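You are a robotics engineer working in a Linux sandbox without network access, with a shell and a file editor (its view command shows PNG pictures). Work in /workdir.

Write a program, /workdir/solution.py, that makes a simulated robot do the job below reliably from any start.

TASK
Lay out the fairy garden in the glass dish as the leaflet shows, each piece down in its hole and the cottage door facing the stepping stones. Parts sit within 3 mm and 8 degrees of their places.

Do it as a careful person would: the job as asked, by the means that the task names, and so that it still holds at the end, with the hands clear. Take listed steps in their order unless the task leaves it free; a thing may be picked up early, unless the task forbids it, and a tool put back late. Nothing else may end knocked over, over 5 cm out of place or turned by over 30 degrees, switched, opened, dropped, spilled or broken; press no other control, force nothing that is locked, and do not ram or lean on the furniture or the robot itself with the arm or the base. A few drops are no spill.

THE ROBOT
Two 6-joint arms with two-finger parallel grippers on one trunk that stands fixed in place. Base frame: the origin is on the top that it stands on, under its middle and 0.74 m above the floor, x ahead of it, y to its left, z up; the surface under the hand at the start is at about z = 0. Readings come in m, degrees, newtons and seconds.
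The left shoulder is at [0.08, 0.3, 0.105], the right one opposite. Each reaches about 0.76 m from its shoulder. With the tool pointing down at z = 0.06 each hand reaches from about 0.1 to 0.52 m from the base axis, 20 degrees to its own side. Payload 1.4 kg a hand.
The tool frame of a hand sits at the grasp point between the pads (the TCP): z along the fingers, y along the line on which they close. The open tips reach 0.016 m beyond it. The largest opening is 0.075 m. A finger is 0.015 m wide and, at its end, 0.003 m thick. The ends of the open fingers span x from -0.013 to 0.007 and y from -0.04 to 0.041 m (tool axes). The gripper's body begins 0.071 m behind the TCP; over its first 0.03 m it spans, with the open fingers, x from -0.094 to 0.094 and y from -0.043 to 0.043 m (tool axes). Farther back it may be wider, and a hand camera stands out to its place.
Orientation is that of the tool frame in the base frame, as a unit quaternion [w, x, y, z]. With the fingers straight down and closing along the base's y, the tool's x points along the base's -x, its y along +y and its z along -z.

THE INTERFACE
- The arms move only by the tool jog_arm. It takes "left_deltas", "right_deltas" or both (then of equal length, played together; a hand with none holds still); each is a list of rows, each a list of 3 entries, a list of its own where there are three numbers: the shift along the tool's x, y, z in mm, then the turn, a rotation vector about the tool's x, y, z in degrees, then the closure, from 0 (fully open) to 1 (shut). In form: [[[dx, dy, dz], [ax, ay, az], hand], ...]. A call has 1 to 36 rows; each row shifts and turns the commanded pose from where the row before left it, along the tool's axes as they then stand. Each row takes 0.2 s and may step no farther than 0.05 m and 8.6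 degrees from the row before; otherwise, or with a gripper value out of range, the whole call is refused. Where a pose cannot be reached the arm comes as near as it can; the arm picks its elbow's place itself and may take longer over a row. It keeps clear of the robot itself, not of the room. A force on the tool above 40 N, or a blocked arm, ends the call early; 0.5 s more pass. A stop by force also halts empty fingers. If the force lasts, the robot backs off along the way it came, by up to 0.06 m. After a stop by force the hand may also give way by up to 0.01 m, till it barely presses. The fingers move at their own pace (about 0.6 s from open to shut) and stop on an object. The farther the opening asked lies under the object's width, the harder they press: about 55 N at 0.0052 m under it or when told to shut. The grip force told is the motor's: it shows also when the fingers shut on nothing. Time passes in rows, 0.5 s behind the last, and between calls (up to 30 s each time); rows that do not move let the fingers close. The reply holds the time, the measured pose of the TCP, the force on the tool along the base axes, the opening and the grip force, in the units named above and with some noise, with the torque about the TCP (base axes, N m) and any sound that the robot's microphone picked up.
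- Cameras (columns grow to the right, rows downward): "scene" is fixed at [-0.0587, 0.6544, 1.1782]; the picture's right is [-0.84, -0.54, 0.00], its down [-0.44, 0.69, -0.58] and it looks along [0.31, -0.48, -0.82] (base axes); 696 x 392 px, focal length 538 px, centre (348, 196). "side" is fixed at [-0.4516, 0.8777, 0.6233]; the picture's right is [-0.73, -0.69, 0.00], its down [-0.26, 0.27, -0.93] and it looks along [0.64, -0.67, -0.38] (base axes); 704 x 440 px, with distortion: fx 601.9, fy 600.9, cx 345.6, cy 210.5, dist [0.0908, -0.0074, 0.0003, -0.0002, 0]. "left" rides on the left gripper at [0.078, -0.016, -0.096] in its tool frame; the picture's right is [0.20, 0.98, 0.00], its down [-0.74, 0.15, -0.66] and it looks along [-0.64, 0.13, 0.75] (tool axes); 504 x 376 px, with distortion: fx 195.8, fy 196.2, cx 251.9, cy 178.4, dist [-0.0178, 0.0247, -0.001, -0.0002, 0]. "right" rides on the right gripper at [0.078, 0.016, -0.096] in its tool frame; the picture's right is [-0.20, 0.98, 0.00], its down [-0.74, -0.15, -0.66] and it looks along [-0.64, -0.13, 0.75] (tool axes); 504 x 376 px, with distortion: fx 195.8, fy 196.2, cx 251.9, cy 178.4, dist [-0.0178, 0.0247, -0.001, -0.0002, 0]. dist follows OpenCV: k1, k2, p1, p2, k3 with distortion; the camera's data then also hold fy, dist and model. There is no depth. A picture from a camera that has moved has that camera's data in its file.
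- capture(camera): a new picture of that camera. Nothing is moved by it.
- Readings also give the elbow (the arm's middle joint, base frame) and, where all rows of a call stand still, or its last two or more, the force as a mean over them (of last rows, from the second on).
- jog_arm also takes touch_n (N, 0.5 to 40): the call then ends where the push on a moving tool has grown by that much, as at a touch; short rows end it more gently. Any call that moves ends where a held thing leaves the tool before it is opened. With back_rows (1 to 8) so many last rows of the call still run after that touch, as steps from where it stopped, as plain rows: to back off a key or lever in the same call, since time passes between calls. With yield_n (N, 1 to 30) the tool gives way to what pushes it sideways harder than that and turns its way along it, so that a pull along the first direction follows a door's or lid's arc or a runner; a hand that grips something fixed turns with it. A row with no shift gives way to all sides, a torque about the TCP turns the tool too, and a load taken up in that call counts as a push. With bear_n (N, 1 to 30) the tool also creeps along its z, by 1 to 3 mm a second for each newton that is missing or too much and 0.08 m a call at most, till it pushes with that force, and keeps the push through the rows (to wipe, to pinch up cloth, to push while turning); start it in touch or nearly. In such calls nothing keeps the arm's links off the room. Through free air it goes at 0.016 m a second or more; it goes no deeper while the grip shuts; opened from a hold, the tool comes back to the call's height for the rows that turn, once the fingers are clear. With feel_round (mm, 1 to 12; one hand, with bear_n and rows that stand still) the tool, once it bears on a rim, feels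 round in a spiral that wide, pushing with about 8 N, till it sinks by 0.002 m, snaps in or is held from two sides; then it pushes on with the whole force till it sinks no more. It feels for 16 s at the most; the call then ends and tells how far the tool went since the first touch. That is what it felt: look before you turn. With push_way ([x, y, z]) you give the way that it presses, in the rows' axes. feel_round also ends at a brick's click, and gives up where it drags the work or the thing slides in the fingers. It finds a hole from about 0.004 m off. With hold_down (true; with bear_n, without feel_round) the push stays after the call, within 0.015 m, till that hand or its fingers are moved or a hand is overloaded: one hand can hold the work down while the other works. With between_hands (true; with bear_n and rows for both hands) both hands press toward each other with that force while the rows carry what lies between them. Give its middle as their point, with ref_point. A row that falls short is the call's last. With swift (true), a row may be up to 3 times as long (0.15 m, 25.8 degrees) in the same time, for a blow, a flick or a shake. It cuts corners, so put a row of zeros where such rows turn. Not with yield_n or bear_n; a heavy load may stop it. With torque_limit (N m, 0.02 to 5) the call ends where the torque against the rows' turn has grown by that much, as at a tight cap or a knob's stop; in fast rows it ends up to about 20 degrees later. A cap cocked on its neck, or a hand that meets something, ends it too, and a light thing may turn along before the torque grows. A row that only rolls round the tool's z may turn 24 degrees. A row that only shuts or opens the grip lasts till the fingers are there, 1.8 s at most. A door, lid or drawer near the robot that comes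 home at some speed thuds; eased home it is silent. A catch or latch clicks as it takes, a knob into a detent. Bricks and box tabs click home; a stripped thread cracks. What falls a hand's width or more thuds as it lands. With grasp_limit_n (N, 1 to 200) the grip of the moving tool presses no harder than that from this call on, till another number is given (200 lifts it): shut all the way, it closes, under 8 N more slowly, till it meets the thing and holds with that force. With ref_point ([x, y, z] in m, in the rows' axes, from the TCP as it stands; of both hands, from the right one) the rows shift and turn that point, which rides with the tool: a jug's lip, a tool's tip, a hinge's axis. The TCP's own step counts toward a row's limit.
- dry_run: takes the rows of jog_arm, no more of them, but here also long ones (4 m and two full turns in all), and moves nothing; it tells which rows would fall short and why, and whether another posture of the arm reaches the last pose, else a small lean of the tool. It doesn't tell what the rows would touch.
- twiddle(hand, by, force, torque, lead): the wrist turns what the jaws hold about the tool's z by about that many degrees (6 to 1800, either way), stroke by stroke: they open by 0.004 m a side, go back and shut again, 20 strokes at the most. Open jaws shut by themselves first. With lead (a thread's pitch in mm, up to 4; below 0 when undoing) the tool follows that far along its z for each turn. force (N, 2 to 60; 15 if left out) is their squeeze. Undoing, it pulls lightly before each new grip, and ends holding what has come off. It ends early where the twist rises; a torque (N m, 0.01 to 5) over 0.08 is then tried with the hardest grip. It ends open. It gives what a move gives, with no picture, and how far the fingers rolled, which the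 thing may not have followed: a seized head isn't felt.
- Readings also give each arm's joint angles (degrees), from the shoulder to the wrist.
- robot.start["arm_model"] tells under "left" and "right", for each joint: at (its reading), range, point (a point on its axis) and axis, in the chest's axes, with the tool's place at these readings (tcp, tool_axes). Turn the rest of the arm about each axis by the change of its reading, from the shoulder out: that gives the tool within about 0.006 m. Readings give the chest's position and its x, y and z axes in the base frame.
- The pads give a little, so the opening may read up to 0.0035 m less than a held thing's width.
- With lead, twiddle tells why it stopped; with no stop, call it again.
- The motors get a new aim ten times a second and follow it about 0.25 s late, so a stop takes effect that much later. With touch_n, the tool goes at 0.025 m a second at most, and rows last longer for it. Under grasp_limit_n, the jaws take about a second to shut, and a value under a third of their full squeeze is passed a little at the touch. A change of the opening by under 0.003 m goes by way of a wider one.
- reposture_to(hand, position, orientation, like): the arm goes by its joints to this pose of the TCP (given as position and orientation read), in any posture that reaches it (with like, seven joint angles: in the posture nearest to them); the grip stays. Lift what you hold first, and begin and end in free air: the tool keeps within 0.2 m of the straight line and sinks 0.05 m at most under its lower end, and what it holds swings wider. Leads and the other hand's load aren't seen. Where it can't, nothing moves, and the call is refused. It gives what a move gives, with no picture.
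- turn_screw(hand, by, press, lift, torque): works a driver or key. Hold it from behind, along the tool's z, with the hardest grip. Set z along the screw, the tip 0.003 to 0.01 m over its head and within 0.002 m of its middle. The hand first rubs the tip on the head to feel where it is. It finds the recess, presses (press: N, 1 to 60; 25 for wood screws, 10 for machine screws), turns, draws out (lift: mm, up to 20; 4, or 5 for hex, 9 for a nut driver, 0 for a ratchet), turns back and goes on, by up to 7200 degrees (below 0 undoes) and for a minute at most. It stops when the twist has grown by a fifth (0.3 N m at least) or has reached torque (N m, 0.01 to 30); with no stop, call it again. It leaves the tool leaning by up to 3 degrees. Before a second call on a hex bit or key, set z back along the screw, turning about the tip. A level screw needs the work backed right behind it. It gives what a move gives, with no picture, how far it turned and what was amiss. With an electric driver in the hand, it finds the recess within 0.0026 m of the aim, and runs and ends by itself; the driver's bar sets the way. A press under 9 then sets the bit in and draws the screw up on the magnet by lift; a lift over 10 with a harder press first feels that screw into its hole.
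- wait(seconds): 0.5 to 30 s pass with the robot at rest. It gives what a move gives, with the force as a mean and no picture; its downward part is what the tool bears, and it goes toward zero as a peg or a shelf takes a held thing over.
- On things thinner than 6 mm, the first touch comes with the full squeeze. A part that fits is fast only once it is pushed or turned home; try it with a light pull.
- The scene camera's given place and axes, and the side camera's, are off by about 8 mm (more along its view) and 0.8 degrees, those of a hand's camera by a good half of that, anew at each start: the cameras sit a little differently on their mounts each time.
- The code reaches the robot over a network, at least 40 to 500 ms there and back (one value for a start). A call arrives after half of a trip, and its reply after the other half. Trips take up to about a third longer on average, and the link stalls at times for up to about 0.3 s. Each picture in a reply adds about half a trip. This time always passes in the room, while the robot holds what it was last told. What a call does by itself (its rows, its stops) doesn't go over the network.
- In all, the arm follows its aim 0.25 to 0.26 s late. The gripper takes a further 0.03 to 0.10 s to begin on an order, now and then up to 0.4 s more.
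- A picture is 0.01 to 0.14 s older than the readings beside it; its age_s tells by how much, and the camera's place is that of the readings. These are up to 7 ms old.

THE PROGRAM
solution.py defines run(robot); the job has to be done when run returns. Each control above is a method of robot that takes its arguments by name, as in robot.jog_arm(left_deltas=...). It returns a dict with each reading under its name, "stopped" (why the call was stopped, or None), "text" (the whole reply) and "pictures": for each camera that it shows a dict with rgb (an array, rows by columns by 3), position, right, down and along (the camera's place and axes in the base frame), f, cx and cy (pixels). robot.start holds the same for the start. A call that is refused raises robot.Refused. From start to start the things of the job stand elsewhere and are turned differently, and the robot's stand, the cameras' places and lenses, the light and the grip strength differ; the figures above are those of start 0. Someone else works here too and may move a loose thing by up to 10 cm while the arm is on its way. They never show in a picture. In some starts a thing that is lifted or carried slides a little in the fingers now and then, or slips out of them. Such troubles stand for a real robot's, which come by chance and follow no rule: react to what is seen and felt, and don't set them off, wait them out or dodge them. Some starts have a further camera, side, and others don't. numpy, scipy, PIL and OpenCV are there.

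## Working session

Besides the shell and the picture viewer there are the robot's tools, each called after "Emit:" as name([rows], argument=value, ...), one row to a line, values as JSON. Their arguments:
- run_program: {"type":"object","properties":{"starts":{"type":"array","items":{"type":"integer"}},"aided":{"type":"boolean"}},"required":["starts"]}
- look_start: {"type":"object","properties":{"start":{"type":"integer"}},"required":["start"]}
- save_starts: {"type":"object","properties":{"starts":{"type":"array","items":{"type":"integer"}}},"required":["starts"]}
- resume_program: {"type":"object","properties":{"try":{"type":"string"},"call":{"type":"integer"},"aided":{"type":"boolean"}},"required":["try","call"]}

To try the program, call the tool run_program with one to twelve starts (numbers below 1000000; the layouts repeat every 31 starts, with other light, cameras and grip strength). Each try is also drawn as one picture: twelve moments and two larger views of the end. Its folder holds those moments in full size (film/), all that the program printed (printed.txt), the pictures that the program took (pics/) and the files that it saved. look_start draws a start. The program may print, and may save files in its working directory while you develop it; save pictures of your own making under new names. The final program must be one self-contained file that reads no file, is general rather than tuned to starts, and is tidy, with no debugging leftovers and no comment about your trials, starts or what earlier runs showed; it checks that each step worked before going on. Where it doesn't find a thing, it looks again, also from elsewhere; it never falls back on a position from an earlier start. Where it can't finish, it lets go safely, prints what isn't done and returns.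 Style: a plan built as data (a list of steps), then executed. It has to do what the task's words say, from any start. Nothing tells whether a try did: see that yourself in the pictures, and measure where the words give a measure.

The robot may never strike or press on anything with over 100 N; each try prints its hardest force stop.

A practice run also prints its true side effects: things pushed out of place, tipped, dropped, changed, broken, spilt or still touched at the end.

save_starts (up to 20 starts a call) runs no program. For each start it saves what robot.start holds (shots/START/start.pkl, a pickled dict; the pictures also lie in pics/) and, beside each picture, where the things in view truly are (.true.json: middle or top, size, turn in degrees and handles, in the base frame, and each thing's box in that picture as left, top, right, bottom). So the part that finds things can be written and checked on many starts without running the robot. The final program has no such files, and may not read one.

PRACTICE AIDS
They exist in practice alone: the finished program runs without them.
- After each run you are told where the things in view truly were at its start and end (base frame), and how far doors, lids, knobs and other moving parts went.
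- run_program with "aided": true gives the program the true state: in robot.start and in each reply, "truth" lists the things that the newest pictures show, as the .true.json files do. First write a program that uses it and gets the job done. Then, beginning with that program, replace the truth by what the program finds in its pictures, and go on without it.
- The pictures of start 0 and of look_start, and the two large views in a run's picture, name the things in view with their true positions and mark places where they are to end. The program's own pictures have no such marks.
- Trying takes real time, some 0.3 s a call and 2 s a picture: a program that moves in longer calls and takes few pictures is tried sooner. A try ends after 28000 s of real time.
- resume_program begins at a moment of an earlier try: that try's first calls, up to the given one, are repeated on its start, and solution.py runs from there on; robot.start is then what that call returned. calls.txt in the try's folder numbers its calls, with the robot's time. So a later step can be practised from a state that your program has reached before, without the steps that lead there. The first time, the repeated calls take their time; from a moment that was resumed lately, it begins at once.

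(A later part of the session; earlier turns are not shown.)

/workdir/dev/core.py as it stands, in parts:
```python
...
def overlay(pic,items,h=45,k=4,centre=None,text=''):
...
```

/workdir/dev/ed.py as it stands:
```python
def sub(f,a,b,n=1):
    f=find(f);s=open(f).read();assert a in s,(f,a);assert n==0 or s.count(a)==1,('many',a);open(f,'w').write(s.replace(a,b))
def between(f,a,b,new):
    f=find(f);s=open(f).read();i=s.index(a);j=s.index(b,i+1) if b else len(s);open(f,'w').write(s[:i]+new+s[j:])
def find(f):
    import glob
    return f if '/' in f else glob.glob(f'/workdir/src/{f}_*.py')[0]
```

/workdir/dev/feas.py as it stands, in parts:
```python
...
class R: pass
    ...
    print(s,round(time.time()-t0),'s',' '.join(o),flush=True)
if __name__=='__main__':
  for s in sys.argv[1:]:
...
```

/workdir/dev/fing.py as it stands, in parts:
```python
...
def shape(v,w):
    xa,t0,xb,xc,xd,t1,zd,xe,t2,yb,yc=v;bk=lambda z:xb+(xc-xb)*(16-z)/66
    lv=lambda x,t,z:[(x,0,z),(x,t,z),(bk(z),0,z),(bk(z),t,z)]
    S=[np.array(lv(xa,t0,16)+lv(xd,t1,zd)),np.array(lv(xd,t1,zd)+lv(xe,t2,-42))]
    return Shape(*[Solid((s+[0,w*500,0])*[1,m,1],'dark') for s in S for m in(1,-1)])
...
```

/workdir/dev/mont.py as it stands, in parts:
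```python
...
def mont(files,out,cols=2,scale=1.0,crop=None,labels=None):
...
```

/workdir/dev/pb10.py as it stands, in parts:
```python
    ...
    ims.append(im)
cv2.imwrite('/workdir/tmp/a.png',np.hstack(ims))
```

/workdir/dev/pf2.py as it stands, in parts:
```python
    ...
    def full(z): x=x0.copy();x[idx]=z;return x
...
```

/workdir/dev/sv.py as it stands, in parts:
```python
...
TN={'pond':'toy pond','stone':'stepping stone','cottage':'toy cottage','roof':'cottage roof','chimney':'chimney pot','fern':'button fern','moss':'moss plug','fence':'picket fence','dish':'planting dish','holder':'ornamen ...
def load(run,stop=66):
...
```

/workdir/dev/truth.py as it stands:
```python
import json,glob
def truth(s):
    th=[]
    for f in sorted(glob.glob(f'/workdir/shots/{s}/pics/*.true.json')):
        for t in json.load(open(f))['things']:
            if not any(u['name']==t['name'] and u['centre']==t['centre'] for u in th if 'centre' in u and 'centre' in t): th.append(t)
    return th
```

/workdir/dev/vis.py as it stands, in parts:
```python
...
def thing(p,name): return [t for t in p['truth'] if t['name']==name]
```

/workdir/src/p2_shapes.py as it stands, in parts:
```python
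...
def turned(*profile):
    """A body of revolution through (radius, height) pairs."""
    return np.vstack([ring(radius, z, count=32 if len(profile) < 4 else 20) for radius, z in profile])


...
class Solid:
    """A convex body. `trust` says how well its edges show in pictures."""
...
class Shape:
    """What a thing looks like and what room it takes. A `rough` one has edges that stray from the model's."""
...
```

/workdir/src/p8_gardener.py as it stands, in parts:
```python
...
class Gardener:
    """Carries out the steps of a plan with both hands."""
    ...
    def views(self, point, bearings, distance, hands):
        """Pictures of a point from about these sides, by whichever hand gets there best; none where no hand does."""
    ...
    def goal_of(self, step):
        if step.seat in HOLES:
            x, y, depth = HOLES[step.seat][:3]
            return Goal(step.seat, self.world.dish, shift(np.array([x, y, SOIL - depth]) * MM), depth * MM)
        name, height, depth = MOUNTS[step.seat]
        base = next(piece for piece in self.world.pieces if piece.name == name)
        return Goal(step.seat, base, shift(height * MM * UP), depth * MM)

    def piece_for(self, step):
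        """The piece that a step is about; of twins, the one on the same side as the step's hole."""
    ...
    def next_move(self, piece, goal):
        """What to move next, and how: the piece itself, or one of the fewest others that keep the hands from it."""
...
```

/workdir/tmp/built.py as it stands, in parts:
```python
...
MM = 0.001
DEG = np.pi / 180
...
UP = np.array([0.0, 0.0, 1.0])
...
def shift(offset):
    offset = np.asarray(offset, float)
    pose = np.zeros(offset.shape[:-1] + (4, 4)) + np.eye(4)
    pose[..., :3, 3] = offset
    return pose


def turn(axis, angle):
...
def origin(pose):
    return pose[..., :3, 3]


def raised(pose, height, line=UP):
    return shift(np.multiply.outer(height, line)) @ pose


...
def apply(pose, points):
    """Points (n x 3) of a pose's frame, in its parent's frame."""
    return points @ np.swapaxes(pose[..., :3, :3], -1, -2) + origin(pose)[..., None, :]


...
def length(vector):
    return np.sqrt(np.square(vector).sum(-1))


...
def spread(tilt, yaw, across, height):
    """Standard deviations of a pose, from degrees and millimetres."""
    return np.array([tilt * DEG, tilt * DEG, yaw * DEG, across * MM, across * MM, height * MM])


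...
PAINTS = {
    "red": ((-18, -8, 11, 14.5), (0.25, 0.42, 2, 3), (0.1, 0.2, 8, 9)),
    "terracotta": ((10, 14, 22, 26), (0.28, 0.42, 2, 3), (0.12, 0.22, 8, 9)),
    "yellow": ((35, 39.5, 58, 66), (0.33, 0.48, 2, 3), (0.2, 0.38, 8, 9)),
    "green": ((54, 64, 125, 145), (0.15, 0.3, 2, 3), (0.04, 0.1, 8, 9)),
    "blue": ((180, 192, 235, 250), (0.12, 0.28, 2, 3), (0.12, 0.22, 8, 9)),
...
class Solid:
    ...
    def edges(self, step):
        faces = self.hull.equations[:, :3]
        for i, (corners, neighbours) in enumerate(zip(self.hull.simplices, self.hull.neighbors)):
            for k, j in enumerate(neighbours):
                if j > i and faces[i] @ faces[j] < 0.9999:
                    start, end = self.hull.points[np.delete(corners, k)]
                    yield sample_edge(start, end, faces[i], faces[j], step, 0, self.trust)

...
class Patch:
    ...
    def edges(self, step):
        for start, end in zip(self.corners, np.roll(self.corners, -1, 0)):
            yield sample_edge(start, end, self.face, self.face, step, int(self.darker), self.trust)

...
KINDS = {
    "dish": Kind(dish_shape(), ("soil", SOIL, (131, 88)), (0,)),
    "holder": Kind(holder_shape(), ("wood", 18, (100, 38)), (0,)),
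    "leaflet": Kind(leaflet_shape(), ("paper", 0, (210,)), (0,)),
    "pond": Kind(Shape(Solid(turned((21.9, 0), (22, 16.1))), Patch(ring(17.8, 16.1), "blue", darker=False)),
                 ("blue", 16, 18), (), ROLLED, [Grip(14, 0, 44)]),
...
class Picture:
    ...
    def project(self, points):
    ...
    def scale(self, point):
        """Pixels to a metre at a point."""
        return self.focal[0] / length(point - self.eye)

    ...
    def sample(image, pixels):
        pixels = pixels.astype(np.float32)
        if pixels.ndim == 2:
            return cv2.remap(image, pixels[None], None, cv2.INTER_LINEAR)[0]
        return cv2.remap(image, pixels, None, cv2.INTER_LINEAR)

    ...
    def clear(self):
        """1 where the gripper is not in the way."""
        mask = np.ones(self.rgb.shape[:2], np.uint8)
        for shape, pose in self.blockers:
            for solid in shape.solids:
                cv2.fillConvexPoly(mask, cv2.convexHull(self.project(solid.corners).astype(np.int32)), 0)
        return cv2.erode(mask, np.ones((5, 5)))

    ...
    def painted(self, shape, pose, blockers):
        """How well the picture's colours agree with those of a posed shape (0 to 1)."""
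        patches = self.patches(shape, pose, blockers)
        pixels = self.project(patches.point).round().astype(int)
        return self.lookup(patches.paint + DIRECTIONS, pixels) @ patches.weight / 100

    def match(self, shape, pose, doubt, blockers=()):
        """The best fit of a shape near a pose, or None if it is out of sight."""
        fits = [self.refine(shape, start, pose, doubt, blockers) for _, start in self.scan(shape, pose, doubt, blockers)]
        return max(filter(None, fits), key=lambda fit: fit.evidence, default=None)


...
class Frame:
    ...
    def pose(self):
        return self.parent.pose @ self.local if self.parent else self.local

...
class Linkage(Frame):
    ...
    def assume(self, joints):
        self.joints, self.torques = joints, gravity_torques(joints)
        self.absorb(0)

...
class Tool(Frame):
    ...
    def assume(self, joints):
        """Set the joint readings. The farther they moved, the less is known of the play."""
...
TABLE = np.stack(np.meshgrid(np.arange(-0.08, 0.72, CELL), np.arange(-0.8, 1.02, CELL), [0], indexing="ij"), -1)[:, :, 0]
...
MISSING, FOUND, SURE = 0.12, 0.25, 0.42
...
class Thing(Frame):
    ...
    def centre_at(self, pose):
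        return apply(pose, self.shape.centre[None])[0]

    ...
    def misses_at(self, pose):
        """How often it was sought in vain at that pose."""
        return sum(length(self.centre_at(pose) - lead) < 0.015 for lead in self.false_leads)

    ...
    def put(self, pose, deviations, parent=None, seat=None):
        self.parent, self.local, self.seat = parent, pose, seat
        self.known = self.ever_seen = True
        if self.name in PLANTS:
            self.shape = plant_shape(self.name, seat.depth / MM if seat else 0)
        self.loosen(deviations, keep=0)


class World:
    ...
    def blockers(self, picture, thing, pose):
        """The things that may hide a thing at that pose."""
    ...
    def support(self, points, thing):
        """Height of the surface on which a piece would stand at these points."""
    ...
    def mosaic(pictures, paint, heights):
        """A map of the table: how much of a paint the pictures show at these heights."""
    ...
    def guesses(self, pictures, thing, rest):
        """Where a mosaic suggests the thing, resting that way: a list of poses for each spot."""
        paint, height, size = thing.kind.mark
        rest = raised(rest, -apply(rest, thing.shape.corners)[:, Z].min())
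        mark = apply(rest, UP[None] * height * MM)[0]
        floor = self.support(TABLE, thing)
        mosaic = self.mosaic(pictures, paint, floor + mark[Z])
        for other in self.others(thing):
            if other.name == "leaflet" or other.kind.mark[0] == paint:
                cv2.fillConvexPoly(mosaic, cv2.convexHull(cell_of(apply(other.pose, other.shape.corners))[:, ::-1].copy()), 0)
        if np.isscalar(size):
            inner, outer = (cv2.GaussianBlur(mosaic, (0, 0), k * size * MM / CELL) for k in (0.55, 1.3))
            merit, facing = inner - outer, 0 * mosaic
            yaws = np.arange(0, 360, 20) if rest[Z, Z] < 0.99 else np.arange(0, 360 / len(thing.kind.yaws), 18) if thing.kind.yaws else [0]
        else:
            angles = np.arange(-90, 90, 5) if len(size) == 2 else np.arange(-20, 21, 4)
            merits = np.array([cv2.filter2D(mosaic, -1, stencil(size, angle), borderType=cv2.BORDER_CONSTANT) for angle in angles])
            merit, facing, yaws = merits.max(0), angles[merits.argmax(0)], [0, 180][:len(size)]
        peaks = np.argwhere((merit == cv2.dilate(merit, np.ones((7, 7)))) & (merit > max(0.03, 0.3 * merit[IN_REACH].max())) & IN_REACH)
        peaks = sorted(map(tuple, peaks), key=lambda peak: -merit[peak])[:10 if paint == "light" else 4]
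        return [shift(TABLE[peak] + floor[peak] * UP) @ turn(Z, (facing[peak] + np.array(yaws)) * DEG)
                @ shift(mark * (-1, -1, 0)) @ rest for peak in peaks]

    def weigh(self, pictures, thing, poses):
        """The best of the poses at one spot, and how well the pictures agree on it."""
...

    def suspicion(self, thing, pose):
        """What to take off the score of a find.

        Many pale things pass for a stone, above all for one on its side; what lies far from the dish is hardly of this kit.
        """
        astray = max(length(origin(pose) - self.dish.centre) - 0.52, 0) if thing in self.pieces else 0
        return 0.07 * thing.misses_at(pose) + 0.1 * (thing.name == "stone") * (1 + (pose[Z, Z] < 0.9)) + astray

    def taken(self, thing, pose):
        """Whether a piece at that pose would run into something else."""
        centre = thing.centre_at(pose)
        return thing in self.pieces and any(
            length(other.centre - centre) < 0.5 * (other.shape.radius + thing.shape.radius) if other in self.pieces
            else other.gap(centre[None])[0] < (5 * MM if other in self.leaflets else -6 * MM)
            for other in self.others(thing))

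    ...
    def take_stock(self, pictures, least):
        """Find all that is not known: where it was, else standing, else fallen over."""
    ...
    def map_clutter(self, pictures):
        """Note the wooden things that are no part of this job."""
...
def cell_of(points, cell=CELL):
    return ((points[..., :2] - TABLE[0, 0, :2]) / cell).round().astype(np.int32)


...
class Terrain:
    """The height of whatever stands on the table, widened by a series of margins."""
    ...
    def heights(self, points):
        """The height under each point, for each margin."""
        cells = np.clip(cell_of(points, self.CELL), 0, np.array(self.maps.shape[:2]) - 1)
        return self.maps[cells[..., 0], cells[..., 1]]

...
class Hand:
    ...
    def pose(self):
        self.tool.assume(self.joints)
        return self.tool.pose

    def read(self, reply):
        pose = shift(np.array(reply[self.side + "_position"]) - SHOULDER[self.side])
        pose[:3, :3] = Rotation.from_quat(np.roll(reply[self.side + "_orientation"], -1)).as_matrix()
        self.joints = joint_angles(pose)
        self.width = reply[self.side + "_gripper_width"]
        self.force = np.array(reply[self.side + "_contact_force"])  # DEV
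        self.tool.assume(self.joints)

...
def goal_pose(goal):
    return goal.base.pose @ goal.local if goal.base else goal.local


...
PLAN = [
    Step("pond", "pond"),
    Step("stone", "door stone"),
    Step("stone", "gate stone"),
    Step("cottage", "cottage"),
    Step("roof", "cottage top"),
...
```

```bash
cd /workdir && cat src/p3*.py
```

```text
# ----------------------------------------------------------------------------- pictures

DIRECTIONS = 8
Outline = namedtuple("Outline", "point pixel normal weight side")
Patches = namedtuple("Patches", "point weight paint")
Fit = namedtuple("Fit", "score evidence pose information pull shown")


class Picture:
    """One picture, with the means to compare a posed shape with it."""

    def __init__(self, data, camera, joints=None, fingers=None):
        self.rgb = np.ascontiguousarray(data["rgb"], np.uint8)
        self.size = np.array(self.rgb.shape[1::-1])
        self.focal = np.array([data["f"], data.get("fy", data["f"])])
        self.middle = np.array([data["cx"], data["cy"]])
        self.distortion = np.array(data.get("dist", np.zeros(5)), float)
        self.camera, self.joints, self.fingers = camera, joints, fingers
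        self.refresh()

    def refresh(self):
        """Take the camera's pose from the newest calibration."""
        self.blockers = []
        if self.joints is not None:
            self.camera.parent.assume(self.joints)
            self.blockers = [(self.fingers, self.camera.parent.pose)]
        self.pose = self.camera.pose
        self.eye = origin(self.pose)

    def project(self, points):
        local = (points - self.eye) @ self.pose[:3, :3]
        depth = np.maximum(local[..., Z], 1e-4)
        x, y = np.clip(local[..., X] / depth, -2, 2), np.clip(local[..., Y] / depth, -2, 2)
        k1, k2, p1, p2, k3 = self.distortion
        r = x * x + y * y
        gain = 1 + r * (k1 + r * (k2 + r * k3))
        bent = [x * gain + 2 * p1 * x * y + p2 * (r + 2 * x * x), y * gain + p1 * (r + 2 * y * y) + 2 * p2 * x * y]
        return self.middle + self.focal * np.stack(bent, -1)

    def scale(self, point):
        """Pixels to a metre at a point."""
        return self.focal[0] / length(point - self.eye)

    def sees(self, points, blockers=()):
        pixels = self.project(points)
        seen = ((pixels > 3) & (pixels < self.size - 4)).all(-1)
        for shape, pose in [*self.blockers, *blockers]:
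            if not seen.any():
                break
            local = apply(inverse(pose), np.vstack([self.eye, points]))
            eye, local = local[0], local[1:]
            rays = unit(local - eye)
            for solid in shape.solids:
                towards = solid.centre - eye
                close = seen & (towards @ towards - (rays @ towards) ** 2 < solid.radius ** 2)
                if close.any():
                    seen[close] = ~solid.hides(eye, local[close])
        return seen

    @staticmethod
    def sample(image, pixels):
        pixels = pixels.astype(np.float32)
        if pixels.ndim == 2:
            return cv2.remap(image, pixels[None], None, cv2.INTER_LINEAR)[0]
        return cv2.remap(image, pixels, None, cv2.INTER_LINEAR)

    @cached_property
    def clear(self):
        """1 where the gripper is not in the way."""
        mask = np.ones(self.rgb.shape[:2], np.uint8)
        for shape, pose in self.blockers:
            for solid in shape.solids:
                cv2.fillConvexPoly(mask, cv2.convexHull(self.project(solid.corners).astype(np.int32)), 0)
        return cv2.erode(mask, np.ones((5, 5)))

    @cached_property
    def white(self):
        """The colour of the grey table in this picture."""
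        table = grid(np.arange(0, 0.6, 0.01), np.arange(-0.7, 0.8, 0.01), [0])
        table = table[self.sees(table)]
        sources = [self.sample(self.rgb, self.project(table))] if len(table) else []
        for colours in sources + [self.rgb[::4, ::4].reshape(-1, 3)]:
            high, low = colours.max(1).astype(float), colours.min(1)
            grey = colours[(high > 80) & (low > 0.76 * high) & (high < 250)]
            if len(grey) > 150:
                blueness = grey[:, 2] / grey[:, 0]
                return np.median(grey[blueness >= np.median(blueness)], 0).astype(np.float32)
        return np.full(3, 150, np.float32)

    def paint_maps(self):
        """For each paint, how well each pixel agrees with it (0 to 100)."""
        hue, saturation, value = cv2.split(cv2.cvtColor(self.rgb / self.white, cv2.COLOR_RGB2HSV))
        hue[hue > 300] -= 360
        green = np.ascontiguousarray(self.rgb[..., 1])
        contrast = green / (cv2.medianBlur(green, 61) + np.float32(1))
        maps = []
        for bands in PAINTS.values():
            agreement = np.float32(1)
            for channel, (a, b, c, d) in zip((hue, saturation, value, contrast), bands):
                agreement = np.minimum(agreement, np.minimum((channel - a) / (b - a), (d - channel) / (d - c)))
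            maps.append((100 * np.maximum(agreement, 0)).astype(np.int8))
        return maps

    def paint(self, name):
        return self.responses[DIRECTIONS + PAINT_INDEX[name]].view(np.uint8)

    @cached_property
    def gradients(self):
        """The slopes of each colour along the rows and the columns, in 32nds of a level a pixel."""
        smooth = cv2.GaussianBlur(self.rgb.astype(np.float32), (0, 0), 0.6)
        return [cv2.Scharr(smooth, cv2.CV_32F, *order).astype(np.int16) for order in ((1, 0), (0, 1))]

    @cached_property
    def responses(self):
        """Maps (-100 to 100) of edges in each direction, followed by those of the paints."""
        gx, gy = (cv2.GaussianBlur(gradient / np.float32(32), (0, 0), 0.7) for gradient in self.gradients)
        xx, yy, xy = (np.einsum("ijk,ijk->ij", a, b) for a, b in ((gx, gx), (gy, gy), (gx, gy)))
        gain = 100 / (xx + yy + 30)
        angles = np.arange(DIRECTIONS, dtype=np.float32) * 2 * np.pi / DIRECTIONS
        maps = [((xx - yy) * np.cos(angle) + 2 * xy * np.sin(angle)) * gain for angle in angles]
        maps = np.concatenate([np.array(maps, np.int8), self.paint_maps()])
        maps[:, [0, -1]] = maps[:, :, [0, -1]] = 0
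        return maps

    def outline(self, shape, pose, blockers):
        """The edges of a shape that show, and their share of those that face the camera."""
        edges = shape.edges
        view = apply(inverse(pose), self.eye[None]) - edges.point
        first, second = (view * edges.face).sum(1) > 0, (view * edges.other_face).sum(1) > 0
        edges = subset(edges, np.where(edges.sharp, first | second, first ^ second))
        points = apply(pose, edges.point)
        pixels = self.project(points)
        along = (self.project(points + 0.1 * edges.along @ pose[:3, :3].T) - pixels) * 10
        outline = Outline(points, pixels, unit(along[:, ::-1] * (-1, 1)), length(along) * edges.trust, edges.side)
        seen = self.sees(points, [(shape, pose), *blockers])
        return subset(outline, seen), edges.trust[seen].sum() / max(edges.trust.sum(), 1e-9)

    def patches(self, shape, pose, blockers):
        """The painted spots of a shape that show; small marks count for more than their area."""
        spots = shape.spots
        area = spots.area * (unit(apply(inverse(pose), self.eye[None]) - spots.point) * spots.face).sum(1)
        patches = subset(Patches(apply(pose, spots.point), area, spots.paint), area > 0.2 * spots.area)
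        patches = subset(patches, self.sees(patches.point, [(shape, pose), *blockers]))
        weight = patches.weight / np.sqrt(np.bincount(patches.paint, patches.weight)[patches.paint])
        return patches._replace(weight=weight / max(weight.sum(), 1e-9))

    def lookup(self, channels, pixels):
        columns = np.clip(pixels[..., 0], 0, self.size[0] - 1)
        rows = np.clip(pixels[..., 1], 0, self.size[1] - 1)
        return self.responses.ravel().take((channels * self.size[1] + rows) * self.size[0] + columns)

    def nearest_edges(self, outline, reach):
        """How far along each normal the picture's edge lies, and how clear it is (0 to 1)."""
        steps = np.arange(-reach - 0.5, reach + 0.51, 0.5)
        probes = outline.pixel[:, None] + steps[:, None] * outline.normal[:, None]
        gx, gy = (cv2.remap(image, probes.astype(np.float32), None, cv2.INTER_CUBIC) / 32 for image in self.gradients)
        across = gx * outline.normal[:, None, :1] + gy * outline.normal[:, None, 1:]
        strength = length(across) * (across.sum(-1) * outline.side[:, None] >= 0)
        clarity = (strength ** 2 / ((gx * gx + gy * gy).sum(-1) + 12)) ** 2
        before, here, after = strength[:, :-2], strength[:, 1:-1], strength[:, 2:]
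        clarity = clarity[:, 1:-1] * ((here >= before) & (here > after))
        best = (clarity * np.sqrt(here) / (1 + 2 * (steps[1:-1] / reach) ** 2)).argmax(1)
        before, here, after, clarity = (v[np.arange(len(best)), best] for v in (before, here, after, clarity))
        between = np.clip(0.25 * (before - after) / np.minimum(before - 2 * here + after, -1e-6), -0.5, 0.5)
        return steps[best + 1] + between, clarity

    def scan(self, shape, pose, doubt, blockers):
        """Coarse search round a pose, as wide as its covariance: (merit, pose) pairs, best first."""
        outline, patches = self.outline(shape, pose, blockers)[0], self.patches(shape, pose, blockers)
        if len(outline.point) < 6 or len(patches.point) < 2:
            return []
        outline = subset(outline, np.searchsorted(np.cumsum(outline.weight), np.arange(0.5, 70) / 70 * outline.weight.sum()))
        patches = subset(patches, np.searchsorted(np.cumsum(patches.weight), np.arange(0.5, 35) / 35))
        direction = np.arctan2(outline.normal[:, 1], outline.normal[:, 0]) * DIRECTIONS / np.pi
        channels = np.r_[direction.round().astype(int) % DIRECTIONS, patches.paint + DIRECTIONS].astype(np.int32)
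        points = apply(inverse(pose), np.vstack([outline.point, patches.point]))
        values, vectors = np.linalg.eigh(doubt)
        root = vectors * np.sqrt(np.maximum(values, 0))

        # Split the doubt into what slides the shape across the picture and what deforms it.
        pixels = self.project(apply(pose, points))
        motion = (self.project(apply(nudged(pose, 0.01 * root.T), points)) - pixels) / 0.01
        slide = motion.mean(1)
        unslide = np.linalg.solve(slide.T @ slide + 0.3 * np.eye(2), slide.T)
        draws = np.random.default_rng(0).normal(size=(60, 6))
        draws -= draws @ slide @ unslide
        deformation = np.sqrt(np.square(np.tensordot(draws, motion, 1)).sum(-1).mean())
        draws = np.vstack([np.zeros(6), draws[:int(8 * deformation ** 2)]])
        reach = np.minimum(3 * length(slide.T) + 1, 70)
        stride = 1 if reach.max() < 7 else 2 if reach.max() < 30 else 3
        slides = grid(*(np.arange(-(r // stride), r // stride + 1) * stride for r in reach)).astype(np.int32)
        cost = np.square(slides @ unslide).sum(1)
        slides, cost = slides[cost < 12], cost[cost < 12]
        found = []
        for draw, pixels in zip(draws, self.project(apply(nudged(pose, draws @ root.T), points))):
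            merit = self.lookup(channels, pixels.round().astype(np.int32) + slides[:, None]).mean(1) / 100 - 0.004 * cost
            best = merit.argmax()
            found.append((merit[best], root @ (draw + slides[best] @ unslide)))
        found.sort(key=lambda pair: -pair[0])
        return [(merit, nudged(pose, step)) for merit, step in found[:3]]

    def refine(self, shape, start, pose, doubt, blockers, reaches=(4, 3, 2, 2, 1.5)):
        """Pull a shape from `start` onto the picture's edges, with (pose, doubt) as the prior."""
        step = change(pose, start)
        for reach in reaches:
            current = nudged(pose, step)
            outline, shown = self.outline(shape, current, blockers)
            if len(outline.point) < 6:
                return None
            offset, clarity = self.nearest_edges(outline, reach)
            moved = self.project(outline.point + 1e-5 * np.eye(3)[:, None]) - outline.pixel
            slope = (moved * outline.normal).sum(-1).T / 1e-5
            jacobian = np.c_[np.cross(outline.point - origin(current), slope), slope]
            target = offset + jacobian @ step
            for _ in range(3):
                weight = 2 * outline.weight * clarity / (1 + (offset / (0.3 * reach)) ** 2) ** 1.5
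                information, pull = (jacobian.T * weight) @ jacobian, (jacobian.T * weight) @ target
                step = doubt @ np.linalg.solve(np.eye(6) + information @ doubt, pull)
                offset = target - jacobian @ step
        current = nudged(pose, step)
        edges = np.average(clarity * np.exp(-0.5 * (offset / 0.7) ** 2), weights=outline.weight + 1e-9)
        score = edges * self.painted(shape, current, blockers)
        extent = (outline.weight / self.scale(outline.point)).sum() / shape.radius
        return Fit(score, score * extent ** 0.75, current, information, pull, shown)

    def painted(self, shape, pose, blockers):
        """How well the picture's colours agree with those of a posed shape (0 to 1)."""
        patches = self.patches(shape, pose, blockers)
        pixels = self.project(patches.point).round().astype(int)
        return self.lookup(patches.paint + DIRECTIONS, pixels) @ patches.weight / 100

    def match(self, shape, pose, doubt, blockers=()):
        """The best fit of a shape near a pose, or None if it is out of sight."""
        fits = [self.refine(shape, start, pose, doubt, blockers) for _, start in self.scan(shape, pose, doubt, blockers)]
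        return max(filter(None, fits), key=lambda fit: fit.evidence, default=None)
```

```bash
cd /workdir && grep -l "slipped" runs/*/out.txt; cd dev && cat > t3.py <<'E'
from at import *
from sv import load
W,P,tr=load('027_start13');W.take_stock(P,FOUND)
c=[t for t in W.pieces if t.name=='chimney'][0];pose=shift((-.013,.07,0))
V=W.views(P,c,pose);print(len(V),[P.index(v) for v in V],[v.scale(origin(pose)).round() for v in V])
print([(origin(g[0])*1000).round() for g in W.guesses(P,c,np.eye(4))]);print(W.weigh(P,c,[pose]))
m=W.mosaic(P,'terracotta',np.full(TABLE.shape[:2],.013));i,j=cell_of(origin(pose));print(m[i-3:i+4,j-3:j+4],m.max())
ims=[]
for v in V[:4]:
    f=v.match(c.shape,pose,np.diag(spread(.1,0,5,1)**2));ims.append(overlay(v,[(c.shape,f.pose)],h=30,text=f'{f.score:.2f} {v.painted(c.shape,f.pose,[]):.2f}'))
    px=v.project(apply(f.pose,np.array([[0,.004,.012],[0,.005,.02]])));print(v.white,cv2.cvtColor((v.sample(v.rgb,px)/v.white)[None],cv2.COLOR_RGB2HSV))
mont(ims,'/workdir/tmp/a.png',4);print(PAINTS['terracotta'])
E
python t3.py
```

```text
runs/016_start2/out.txt
runs/027_start13/out.txt
9 [13, 29, 26, 0, 28, 1, 12, 27, 15] [np.float64(660.0), np.float64(544.0), np.float64(538.0), np.float64(519.0), np.float64(505.0), np.float64(501.0), np.float64(755.0), np.float64(617.0), np.float64(468.0)]
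[array([ 272., -636.,    0.]), array([ 232., -636.,    0.]), array([ 340., -708.,    0.]), array([ 340., -800.,    0.])]
Verdict(score=np.float64(0.19177479718240562), evidence=np.float64(0.9701921026948488), pose=array([[ 1.  , -0.  ,  0.  , -0.01],
       [-0.  ,  1.  ,  0.  ,  0.07],
       [-0.  , -0.  ,  1.  , -0.  ],
       [ 0.  ,  0.  ,  0.  ,  1.  ]]))
[[0.   0.02 0.01 0.   0.   0.   0.  ]
 [0.02 0.05 0.16 0.05 0.   0.   0.  ]
 [0.03 0.05 0.12 0.27 0.19 0.   0.05]
 [0.   0.04 0.26 0.24 0.27 0.31 0.11]
 [0.   0.   0.27 0.23 0.27 0.35 0.05]
 [0.   0.   0.01 0.27 0.3  0.13 0.04]
 [0.   0.   0.   0.07 0.13 0.13 0.06]] 0.8726907
[190. 197. 209.] [[[18.6   0.67  0.49]
  [19.23  0.55  0.75]]]
[134.5 130.  131. ] [[[274.36   0.01   1.35]
  [230.27   0.     1.37]]]
[173. 167. 171.] [[[275.71   0.03   0.23]
  [259.21   0.02   0.29]]]
[143. 148. 154.] [[[231.35   0.17   0.26]
  [338.74   0.09   0.48]]]
((10, 14, 22, 26), (0.28, 0.42, 2, 3), (0.12, 0.22, 8, 9))
```

View /workdir/tmp/a.png

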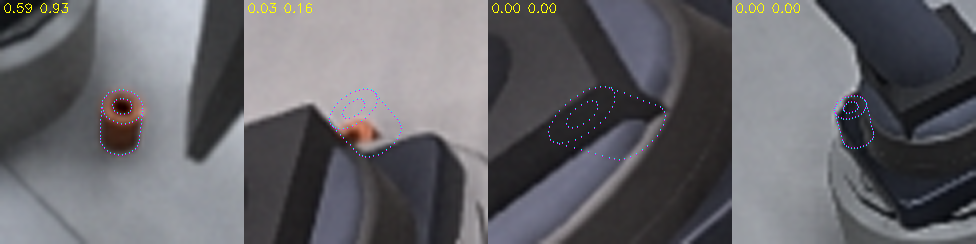

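```bash
cd /workdir && sed -n 1,112p src/p2_shapes.py | grep -n "^class\|^def\|    def \|trust" ; sed -n '/^class Solid/,/^class Patch/p' src/p2_shapes.py; cd dev && python - <<'E'
from ed import *
sub('p3','''        self.blockers = []
        if self.joints is not None:
            self.camera.parent.assume(self.joints)
            self.blockers = [(self.fingers, self.camera.parent.pose)]''','''        self.blockers = [(ROBOT_STANDS, np.eye(4))]
        if self.joints is not None:
            self.camera.parent.assume(self.joints)
            self.blockers.append((self.fingers, self.camera.parent.pose))''')
sub('p3','''"""1 where the gripper is not in the way."""''','''"""1 where the robot is not in the way."""''')
sub('p3','''                cv2.fillConvexPoly(mask, cv2.convexHull(self.project(solid.corners).astype(np.int32)), 0)
''','''                corners = apply(pose, solid.corners)
                ahead = corners[(corners - self.eye) @ self.pose[:3, Z] > 5 * MM]
                if len(ahead):
                    cv2.fillConvexPoly(mask, cv2.convexHull(self.project(ahead).astype(np.int32)), 0)
''')
s=open(find('p2')).read()+'''

# The arms' bases and the mast's foot, which hide what stands behind them.
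ROBOT_STANDS = Shape(*(Solid(turned((radius, 0), (radius, height)) + (x, y, 0), "dark", trust=0)
                       for x, y, radius, height in ((60, 300, 35, 120), (60, -300, 35, 120), (0, 0, 48, 45), (0, 0, 38, 90))))
'''
open(find('p2'),'w').write(s)
E
cat >> t3.py <<'E'
mont([cv2.resize((p.rgb*(.55+.45*p.clear[...,None])+(1-p.clear[...,None])*(70,0,0)).astype(np.uint8)[...,::-1],(504,376)) for p in (P[0],P[12],P[13],P[29],P[26],P[2])],'/workdir/tmp/a.png',3)
E
python t3.py | head -4
```

```text
24:Edges = namedtuple("Edges", "point along face other_face sharp side trust")
28:def ring(radius, z, x=0.0, y=0.0, count=32):
33:def rectangle(half_x, half_y, z, x=0.0, y=0.0):
37:def turned(*profile):
42:def box(half_x, half_y, bottom, top, x=0.0, y=0.0):
46:def joined(parts):
50:def subset(samples, keep):
54:def sample_edge(start, end, face, other_face, step, side, trust):
58:    fields = ((end - start) / count, face, other_face, sharp, side, trust)
62:def sample_faces(triangles, faces, step, paint):
71:class Solid:
72:    """A convex body. `trust` says how well its edges show in pictures."""
74:    def __init__(self, points, paint=None, trust=1.0):
80:        self.paint, self.trust = paint, trust
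82:    def edges(self, step):
88:                    yield sample_edge(start, end, faces[i], faces[j], step, 0, self.trust)
90:    def spots(self, step):
93:    def hides(self, eye, points):
104:class Patch:
107:    def __init__(self, points, paint=None, trust=1.0, darker=True):
110:        self.paint, self.trust, self.darker = paint, trust, darker
112:    def edges(self, step):
class Solid:
    """A convex body. `trust` says how well its edges show in pictures."""

    def __init__(self, points, paint=None, trust=1.0):
        self.hull = ConvexHull(np.asarray(points, float) * MM)
        self.corners = self.hull.points[self.hull.vertices]
        self.planes = np.unique(self.hull.equations.round(7), axis=0)
        self.centre = (self.corners.min(0) + self.corners.max(0)) / 2
        self.radius = length(self.corners - self.centre).max()
        self.paint, self.trust = paint, trust

    def edges(self, step):
        faces = self.hull.equations[:, :3]
        for i, (corners, neighbours) in enumerate(zip(self.hull.simplices, self.hull.neighbors)):
            for k, j in enumerate(neighbours):
                if j > i and faces[i] @ faces[j] < 0.9999:
                    start, end = self.hull.points[np.delete(corners, k)]
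                    yield sample_edge(start, end, faces[i], faces[j], step, 0, self.trust)

    def spots(self, step):
        return sample_faces(self.hull.points[self.hull.simplices], self.hull.equations[:, :3], step, self.paint)

    def hides(self, eye, points):
        """Which of the points lie behind or inside the body, as seen from the eye."""
        normals, offsets = self.planes[:, :3], self.planes[:, 3] + 0.15 * MM
        at_eye = normals @ eye + offsets
        rate = (points - eye) @ normals.T
        crossing = -at_eye / np.where(abs(rate) < 1e-12, 1e-12, rate)
        enters = np.where(rate < 0, crossing, 0).max(1)
        leaves = np.where(rate >= 0, crossing, 1).min(1)
        return enters < np.minimum(leaves, 1)


class Patch:Traceback (most recent call last):
  File "/workdir/dev/t3.py", line 1, in <module>
    from at import *
  File "/workdir/dev/at.py", line 2, in <module>
    from core import *
  File "/workdir/dev/core.py", line 4, in <module>
    for f in [g.split('/')[-1][:-3] for g in sorted(glob.glob('/workdir/src/p*.py'))]: exec(compile(open(f'/workdir/src/{f}.py').read(),f'/workdir/src/{f}.py','exec'))
                                                                                       ~~~~^^^^^^^^^^^^^^^^^^^^^^^^^^^^^^^^^^^^^^^^^^^^^^^^^^^^^^^^^^^^^^^^^^^^^^^^^^^^
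  File "/workdir/src/p2_shapes.py", line 166, in <module>
    ROBOT_STANDS = Shape(*(Solid(turned((radius, 0), (radius, height)) + (x, y, 0), "dark", trust=0)
                           for x, y, radius, height in ((60, 300, 35, 120), (60, -300, 35, 120), (0, 0, 48, 45), (0, 0, 38, 90))))
  File "/workdir/src/p2_shapes.py", line 139, in __init__
    self.edges = joined([edge for part in parts if part.trust for edge in part.edges(step * MM)])
                 ~~~~~~^^^^^^^^^^^^^^^^^^^^^^^^^^^^^^^^^^^^^^^^^^^^^^^^^^^^^^^^^^^^^^^^^^^^^^^^^^
  File "/workdir/src/p2_shapes.py", line 47, in joined
    return type(parts[0])(*map(np.concatenate, zip(*parts)))
                ~~~~~^^^
IndexError: list index out of range
```

View /workdir/tmp/a.png

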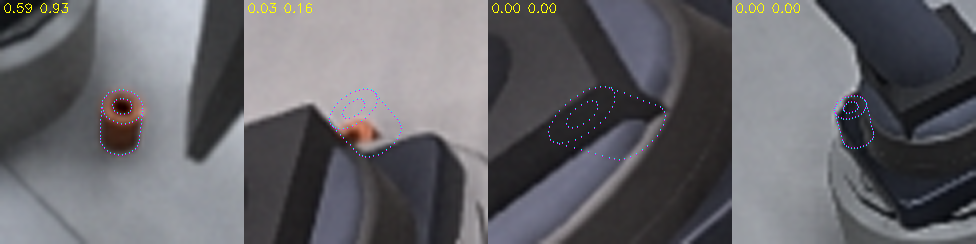

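```bash
cd /workdir/dev && python - <<'E'
from ed import *
sub('p2','''+ (x, y, 0), "dark", trust=0)''','''+ (x, y, 0), "dark")''')
sub('p2','''(0, 0, 38, 90))))''','''(0, 0, 38, 90))),
                     step=20)''')
E
python t3.py | head -4
```

```text
3 [13, 12, 15] [np.float64(661.0), np.float64(756.0), np.float64(468.0)]
[array([-12.,  72.,   0.]), array([ 340., -708.,    0.]), array([ 340., -744.,    0.]), array([ 272., -636.,    0.])]
Verdict(score=np.float64(0.6869703404876196), evidence=np.float64(4.031376518538422), pose=array([[ 1.  , -0.  ,  0.  , -0.01],
       [-0.  ,  1.  ,  0.  ,  0.07],
```

View /workdir/tmp/a.png

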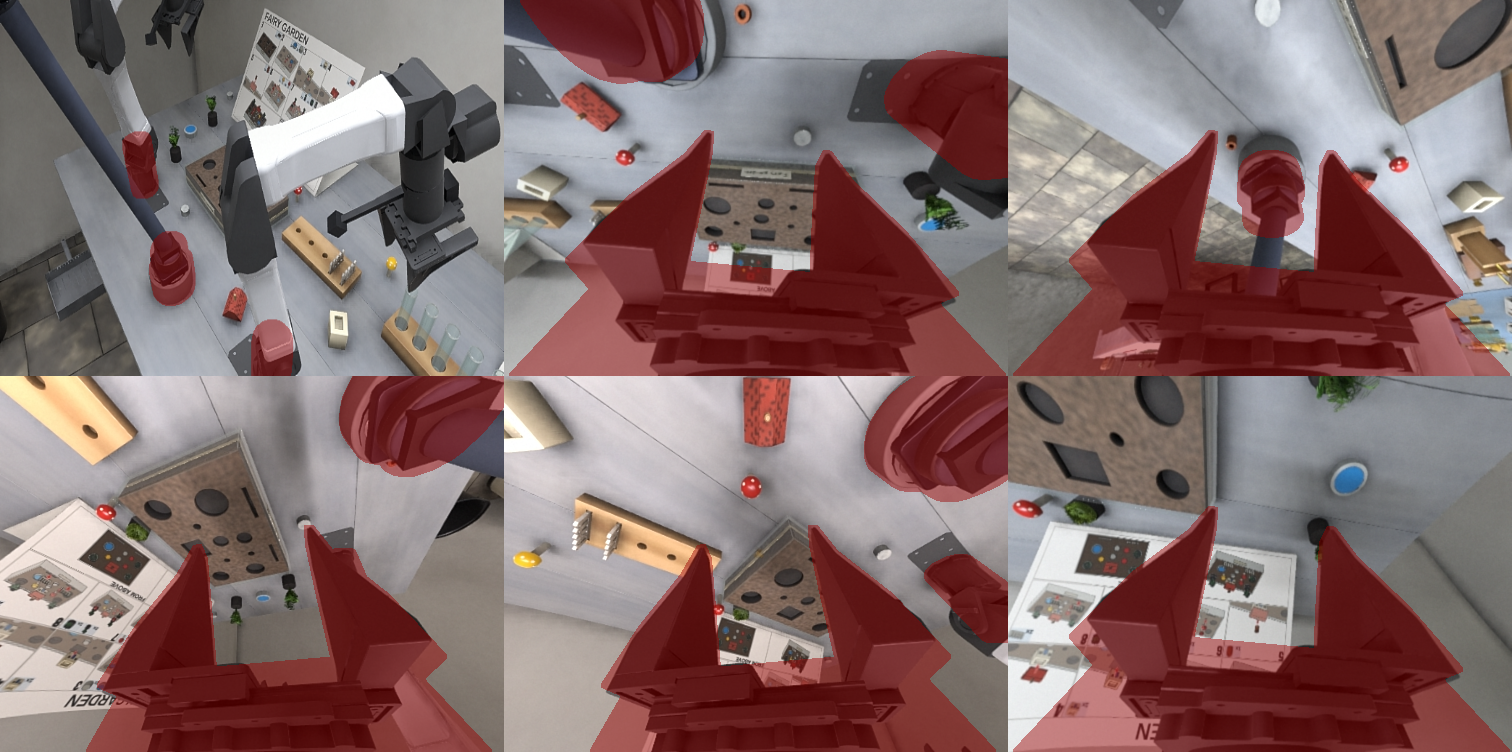

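```bash
cd /workdir/dev && python - <<'E'
from ed import *
sub('p5','''        peaks = np.argwhere((merit ==''','''        merit = merit / (1 + 8 * self.astray(thing, TABLE))
        peaks = np.argwhere((merit ==''')
sub('p5','[:10 if paint == "light" else 4]','[:10 if paint == "light" else 5]')
between('p5','    def suspicion(','    def taken(','''    def astray(self, thing, points):
        """How much farther from the dish these points are than a piece of its kit is likely to lie."""
        return np.maximum(length(points - self.dish.centre) - 0.52, 0) * (thing in self.pieces)

    def suspicion(self, thing, pose):
        """What to take off the score of a find. Many pale things pass for a stone, above all for one on its side."""
        return (0.07 * thing.misses_at(pose) + 0.1 * (thing.name == "stone") * (1 + (pose[Z, Z] < 0.9))
                + self.astray(thing, origin(pose)))

''')
E
cat > sv2.py <<'E'
from sv import *
ims=[]
for run in sys.argv[2:]:
    t=time.time();W,P,tr=load(run,66 if run>'027' else 58);W.take_stock(P,FOUND);W.map_clutter(P);o=[]
    for th in W.things:
        c=[u for u in tr if u['name']==TN.get(th.name,th.name)]
        if not th.known: o.append(th.name+' LOST')
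        elif c and th.name!='leaflet':
            u=min(c,key=lambda u:length(th.centre-u['centre']))
            if length(th.centre-u['centre'])>.015 or abs(th.tilt/DEG-u['tilt'])>12: o.append(f"{th.name} {((th.centre-u['centre'])*1000).round()} t{th.tilt/DEG:.0f}/{u['tilt']}")
    print(run,round(time.time()-t),'s',o)
    tot=0;ws=1e-6
    for p in P:
        pts=(TABLE+.022*UP).astype(np.float32);px=p.project(pts);w=(p.sample(p.clear,px)*(p.scale(pts)/600)**10*(p.eye[2]/length(pts-p.eye))**6)[...,None];tot=tot+w*p.sample(p.rgb,px);ws=ws+w
    im=cv2.resize((tot/ws).astype(np.uint8)[:170,:170,::-1],None,fx=2,fy=2);m=cv2.resize(W.clutter[:170,:170].astype(np.uint8),None,fx=2,fy=2,interpolation=0)
    im[m>cv2.erode(m,None)]=(255,0,255);ims.append(im[::-1,::-1].copy());print('  clutter elsewhere',W.clutter[:,170:].sum())
    for th in W.things: th.kind=None
    pickle.dump(W,open(f'/workdir/tmp/W_{run}.pkl','wb'))
cv2.imwrite(f'/workdir/tmp/{sys.argv[1]}.png',np.hstack(ims))
E
(python sv2.py b 027_start{5,13,14,15} & python sv2.py c 027_start{16,17,18,21}; wait); python -c "
import cv2,numpy as np;cv2.imwrite('/workdir/tmp/a.png',np.vstack([cv2.imread('/workdir/tmp/b.png'),cv2.imread('/workdir/tmp/c.png')]))"
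```

```text
027_start16 32 s ['roof [-15.  -1.  -0.] t0/0', 'chimney [-16.  -0.  -0.] t0/0']
  clutter elsewhere 0
027_start17 42 s []
  clutter elsewhere 0
027_start18 32 s ['leaflet LOST']
  clutter elsewhere 0
027_start21 53 s []
  clutter elsewhere 0
027_start5 53 s []
  clutter elsewhere 0
027_start13 46 s []
  clutter elsewhere 0
027_start14 39 s []
  clutter elsewhere 0
027_start15 47 s ['leaflet LOST']
  clutter elsewhere 0
```

View /workdir/tmp/a.png

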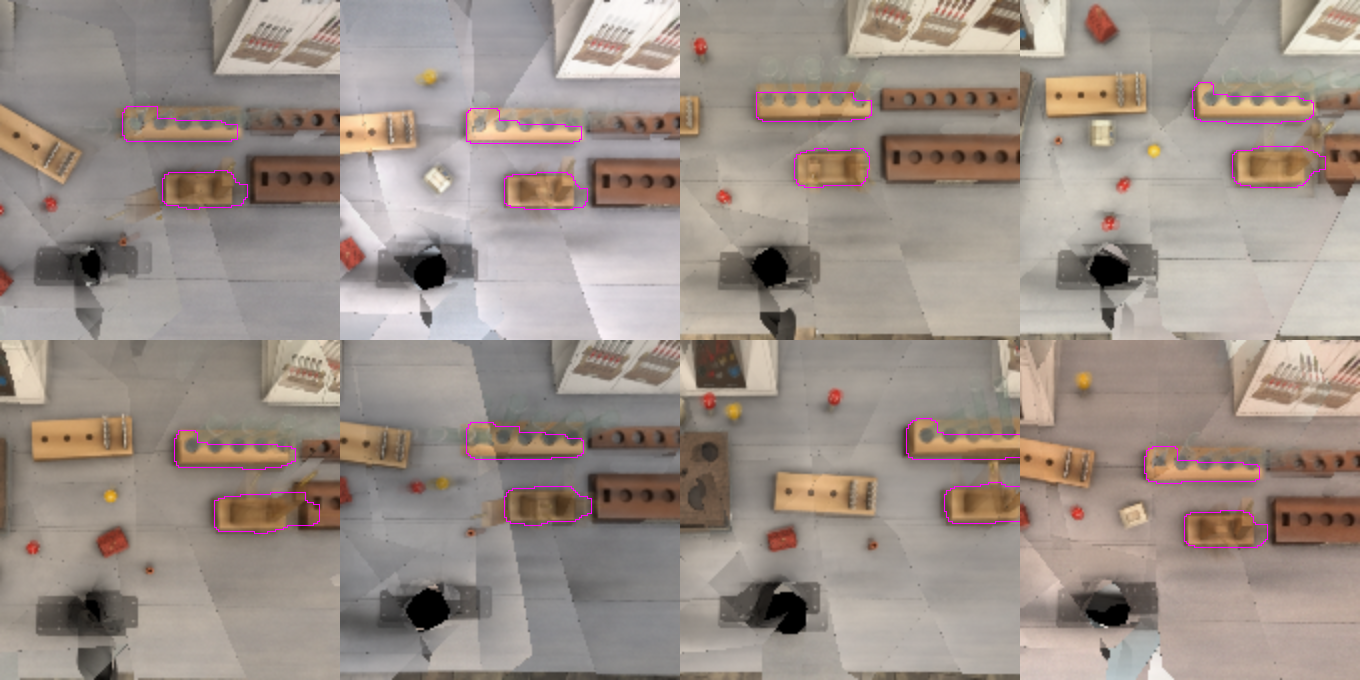

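```bash
cd /workdir/dev && cat > mc.py <<'E'
from feas import *
import core,__main__
from at import show
for k,v in vars(core).items(): setattr(__main__,k,v) if isinstance(v,type) else 0
def world(run):
    W=pickle.load(open(f'/workdir/tmp/W_{run}.pkl','rb'))
    for t in W.things: t.kind=KINDS[t.name]
    r=R();r.start=pickle.load(open(f'/workdir/shots/{run.split("start")[1]}/start.pkl','rb'));G=Gardener(r,PLAN);G.world=W
    for h,t in zip(G.hands,[f for f in W.belief.frames if isinstance(f,Tool)]): h.tool=t;h.world=W
    return G
def case(seed):
    rng=np.random.default_rng(seed);run='027_start%d'%rng.choice([5,13,14,15,16,17,18,21]);G=world(run);W=G.world;k=rng.integers(14)
    for st in PLAN[:k]: g=G.goal_of(st);G.piece_for(st).put(g.local,np.zeros(6),g.base,g)
    p,goal=G.piece_for(PLAN[k]),G.goal_of(PLAN[k]);T=Terrain(W,[p]);tips=[(0,0),*p.kind.tips,*p.kind.tips]
    if 'toad' in p.name: tips=[(0,77)]
    if p.name in('pond','stone'): tips=[(0,0)]*4+[(0,90)]
    x,y=tips[rng.integers(len(tips))];a=p.centre
    while 1:
        c=(a+(origin(goal_pose(goal))-a)*rng.random()+rng.normal(size=3)*.035)*(1,1,0)
        rest=turn(Z,rng.uniform(0,7))@turn(X,x*DEG)@turn(Y,y*DEG);rest=shift(c-p.centre_at(rest))@rest
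        pts=apply(rest,np.vstack([p.shape.corners,p.shape.edges.point]));s=W.support(pts,p)
        if s.min()<s.max() or c[0]<0: continue
        if (T.heights(pts)[:,0]>s[0]+.003).any(): continue
        p.put(raised(rest,s[0]-pts[:,2].min()),np.zeros(6));return G,p,goal,f"{seed} {run[9:]} {p.name} {x},{y} at {(p.centre*1000).round()} z-axis {p.pose[:3,2].round(1)}"
def play(G,p,goal):
    txt=''
    for k in range(8):
        try: q,ro=G.next_move(p,goal)
        except Setback: return txt+'FAIL'
        txt+=(q.name[:3] if q is not p else '')+f"{ro.hand.side[0].upper()}{np.arccos(-ro.pose[2,2]*.99999)/DEG:.0f}w{ro.width/MM:.0f}({ro.cost:.0f}) ";q.put(goal_pose(ro.goal),np.zeros(6))
        if ro.goal is goal: return txt
    return txt+'LOOP'
if __name__=='__main__':
  for seed in map(int,sys.argv[1:]):
    G,p,goal,s=case(seed);t=time.time();print(s,play(G,p,goal),round(time.time()-t),'s',flush=True)
E
(timeout 560 python mc.py $(seq 0 2 160) > ../tmp/f0.txt & timeout 560 python mc.py $(seq 1 2 160) > ../tmp/f1.txt; wait); cat ../tmp/f[01].txt | wc -l; sort -n ../tmp/f[01].txt | grep -E "FAIL|LOOP"
```

```text
161
6 15 red toadstool 0,77 at [ 112. -205.   10.] z-axis [-0.7  0.7  0.2] FAIL 0 s
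12 16 cottage 0,-90 at [151. -45.  22.] z-axis [0.8 0.6 0. ] FAIL 1 s
14 13 moss 0,90 at [388. 140.  18.] z-axis [-0.  1.  0.] FAIL 2 s
19 16 chimney 0,90 at [ 174. -285.    7.] z-axis [ 0.7 -0.7  0. ] FAIL 1 s
21 14 fern 0,90 at [439. 164.  17.] z-axis [-1.   0.2  0. ] FAIL 1 s
22 18 chimney 0,90 at [ 181. -423.    7.] z-axis [ 0.9 -0.3  0. ] FAIL 1 s
24 15 roof 126,0 at [ 493. -225.   14.] z-axis [ 0.2  0.8 -0.6] FAIL 0 s
30 5 cottage -90,0 at [130. 148.  18.] z-axis [-0.8 -0.7  0. ] FAIL 1 s
32 21 stone 0,90 at [298. 194.  62.] z-axis [0.9 0.5 0. ] FAIL 2 s
35 5 roof 126,0 at [111. -55.  14.] z-axis [ 0.4 -0.7 -0.6] FAIL 1 s
37 13 fern 0,90 at [389. 422.  17.] z-axis [0.8 0.5 0. ] FAIL 1 s
42 5 fern 0,90 at [414. 126.  17.] z-axis [0.9 0.5 0. ] FAIL 1 s
47 5 fern 0,90 at [400.  61.  17.] z-axis [0.9 0.3 0. ] FAIL 1 s
48 13 chimney 0,90 at [140.  61.   7.] z-axis [-0. -1.  0.] FAIL 0 s
54 14 cottage -90,0 at [473. 143.  18.] z-axis [1.  0.3 0. ] FAIL 1 s
55 21 moss 0,90 at [259. 271.  18.] z-axis [-0.5 -0.9  0. ] FAIL 2 s
56 14 fern 0,90 at [463. 271.  17.] z-axis [-1.   0.3  0. ] FAIL 0 s
57 5 fern 0,90 at [336. 285.  17.] z-axis [-1.  -0.2  0. ] FAIL 1 s
58 16 roof 0,90 at [ 181. -291.   26.] z-axis [-0.5  0.8  0. ] FAIL 1 s
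60 13 roof 126,0 at [  58. -171.   14.] z-axis [ 0.4 -0.7 -0.6] FAIL 0 s
62 15 red toadstool 0,77 at [ 246. -139.   10.] z-axis [1.  0.2 0.2] FAIL 1 s
67 18 chimney 0,90 at [ 261. -242.    7.] z-axis [-0.6  0.8  0. ] FAIL 0 s
71 21 cottage 0,-90 at [291.  11.  72.] z-axis [0.9 0.5 0. ] FAIL 1 s
72 21 moss 0,90 at [207. 317.  18.] z-axis [-0.8  0.6  0. ] FAIL 3 s
73 18 yellow toadstool 0,77 at [ 391. -258.   10.] z-axis [0.7 0.6 0.2] FAIL 1 s
76 16 moss 0,90 at [306. 182.  18.] z-axis [-0.7 -0.7  0. ] FAIL 4 s
91 17 cottage 0,90 at [145.  79.  22.] z-axis [-0.3  1.   0. ] FAIL 1 s
93 21 fence 90,0 at [292. -95.   2.] z-axis [ 0.5 -0.9  0. ] FAIL 0 s
94 5 cottage 0,-90 at [114. 125.  22.] z-axis [-0.5 -0.8  0. ] FAIL 1 s
96 18 fern 0,90 at [388.  86.  17.] z-axis [1.  0.1 0. ] FAIL 1 s
104 17 moss 0,90 at [339. 323.  18.] z-axis [ 0.4 -0.9  0. ] FAIL 4 s
114 13 fern 0,90 at [232. 302.  17.] z-axis [ 0.9 -0.4  0. ] FAIL 1 s
123 5 fern 0,90 at [352. 398.  17.] z-axis [1.  0.2 0. ] FAIL 1 s
124 21 fern 0,90 at [394. 288.  17.] z-axis [0.9 0.4 0. ] FAIL 1 s
128 17 fern 0,90 at [447. 433.  17.] z-axis [1.  0.2 0. ] FAIL 1 s
140 17 fern 0,90 at [418. 342.  17.] z-axis [ 0.3 -1.   0. ] FAIL 2 s
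141 15 fern 0,90 at [218. 316.  17.] z-axis [-0.9  0.4  0. ] FAIL 1 s
147 5 fence 90,0 at [201. -76.   2.] z-axis [ 0.6 -0.8  0. ] L0w52(69) L5w52(66) L5w52(66) L5w52(66) L5w52(66) L5w52(66) L5w52(66) L5w52(66) LOOP 16 s
149 14 stone 0,90 at [490. 391.  12.] z-axis [-1.  -0.3  0. ] FAIL 0 s
152 17 cottage 0,90 at [128.  61.  22.] z-axis [1.  0.1 0. ] FAIL 1 s
154 14 red toadstool 0,77 at [250.  37.  10.] z-axis [0.8 0.5 0.2] FAIL 1 s
155 5 roof 0,90 at [140.  27.  26.] z-axis [0.1 1.  0. ] FAIL 0 s
157 5 cottage 0,90 at [302. 153.  72.] z-axis [0.9 0.4 0. ] FAIL 1 s
```

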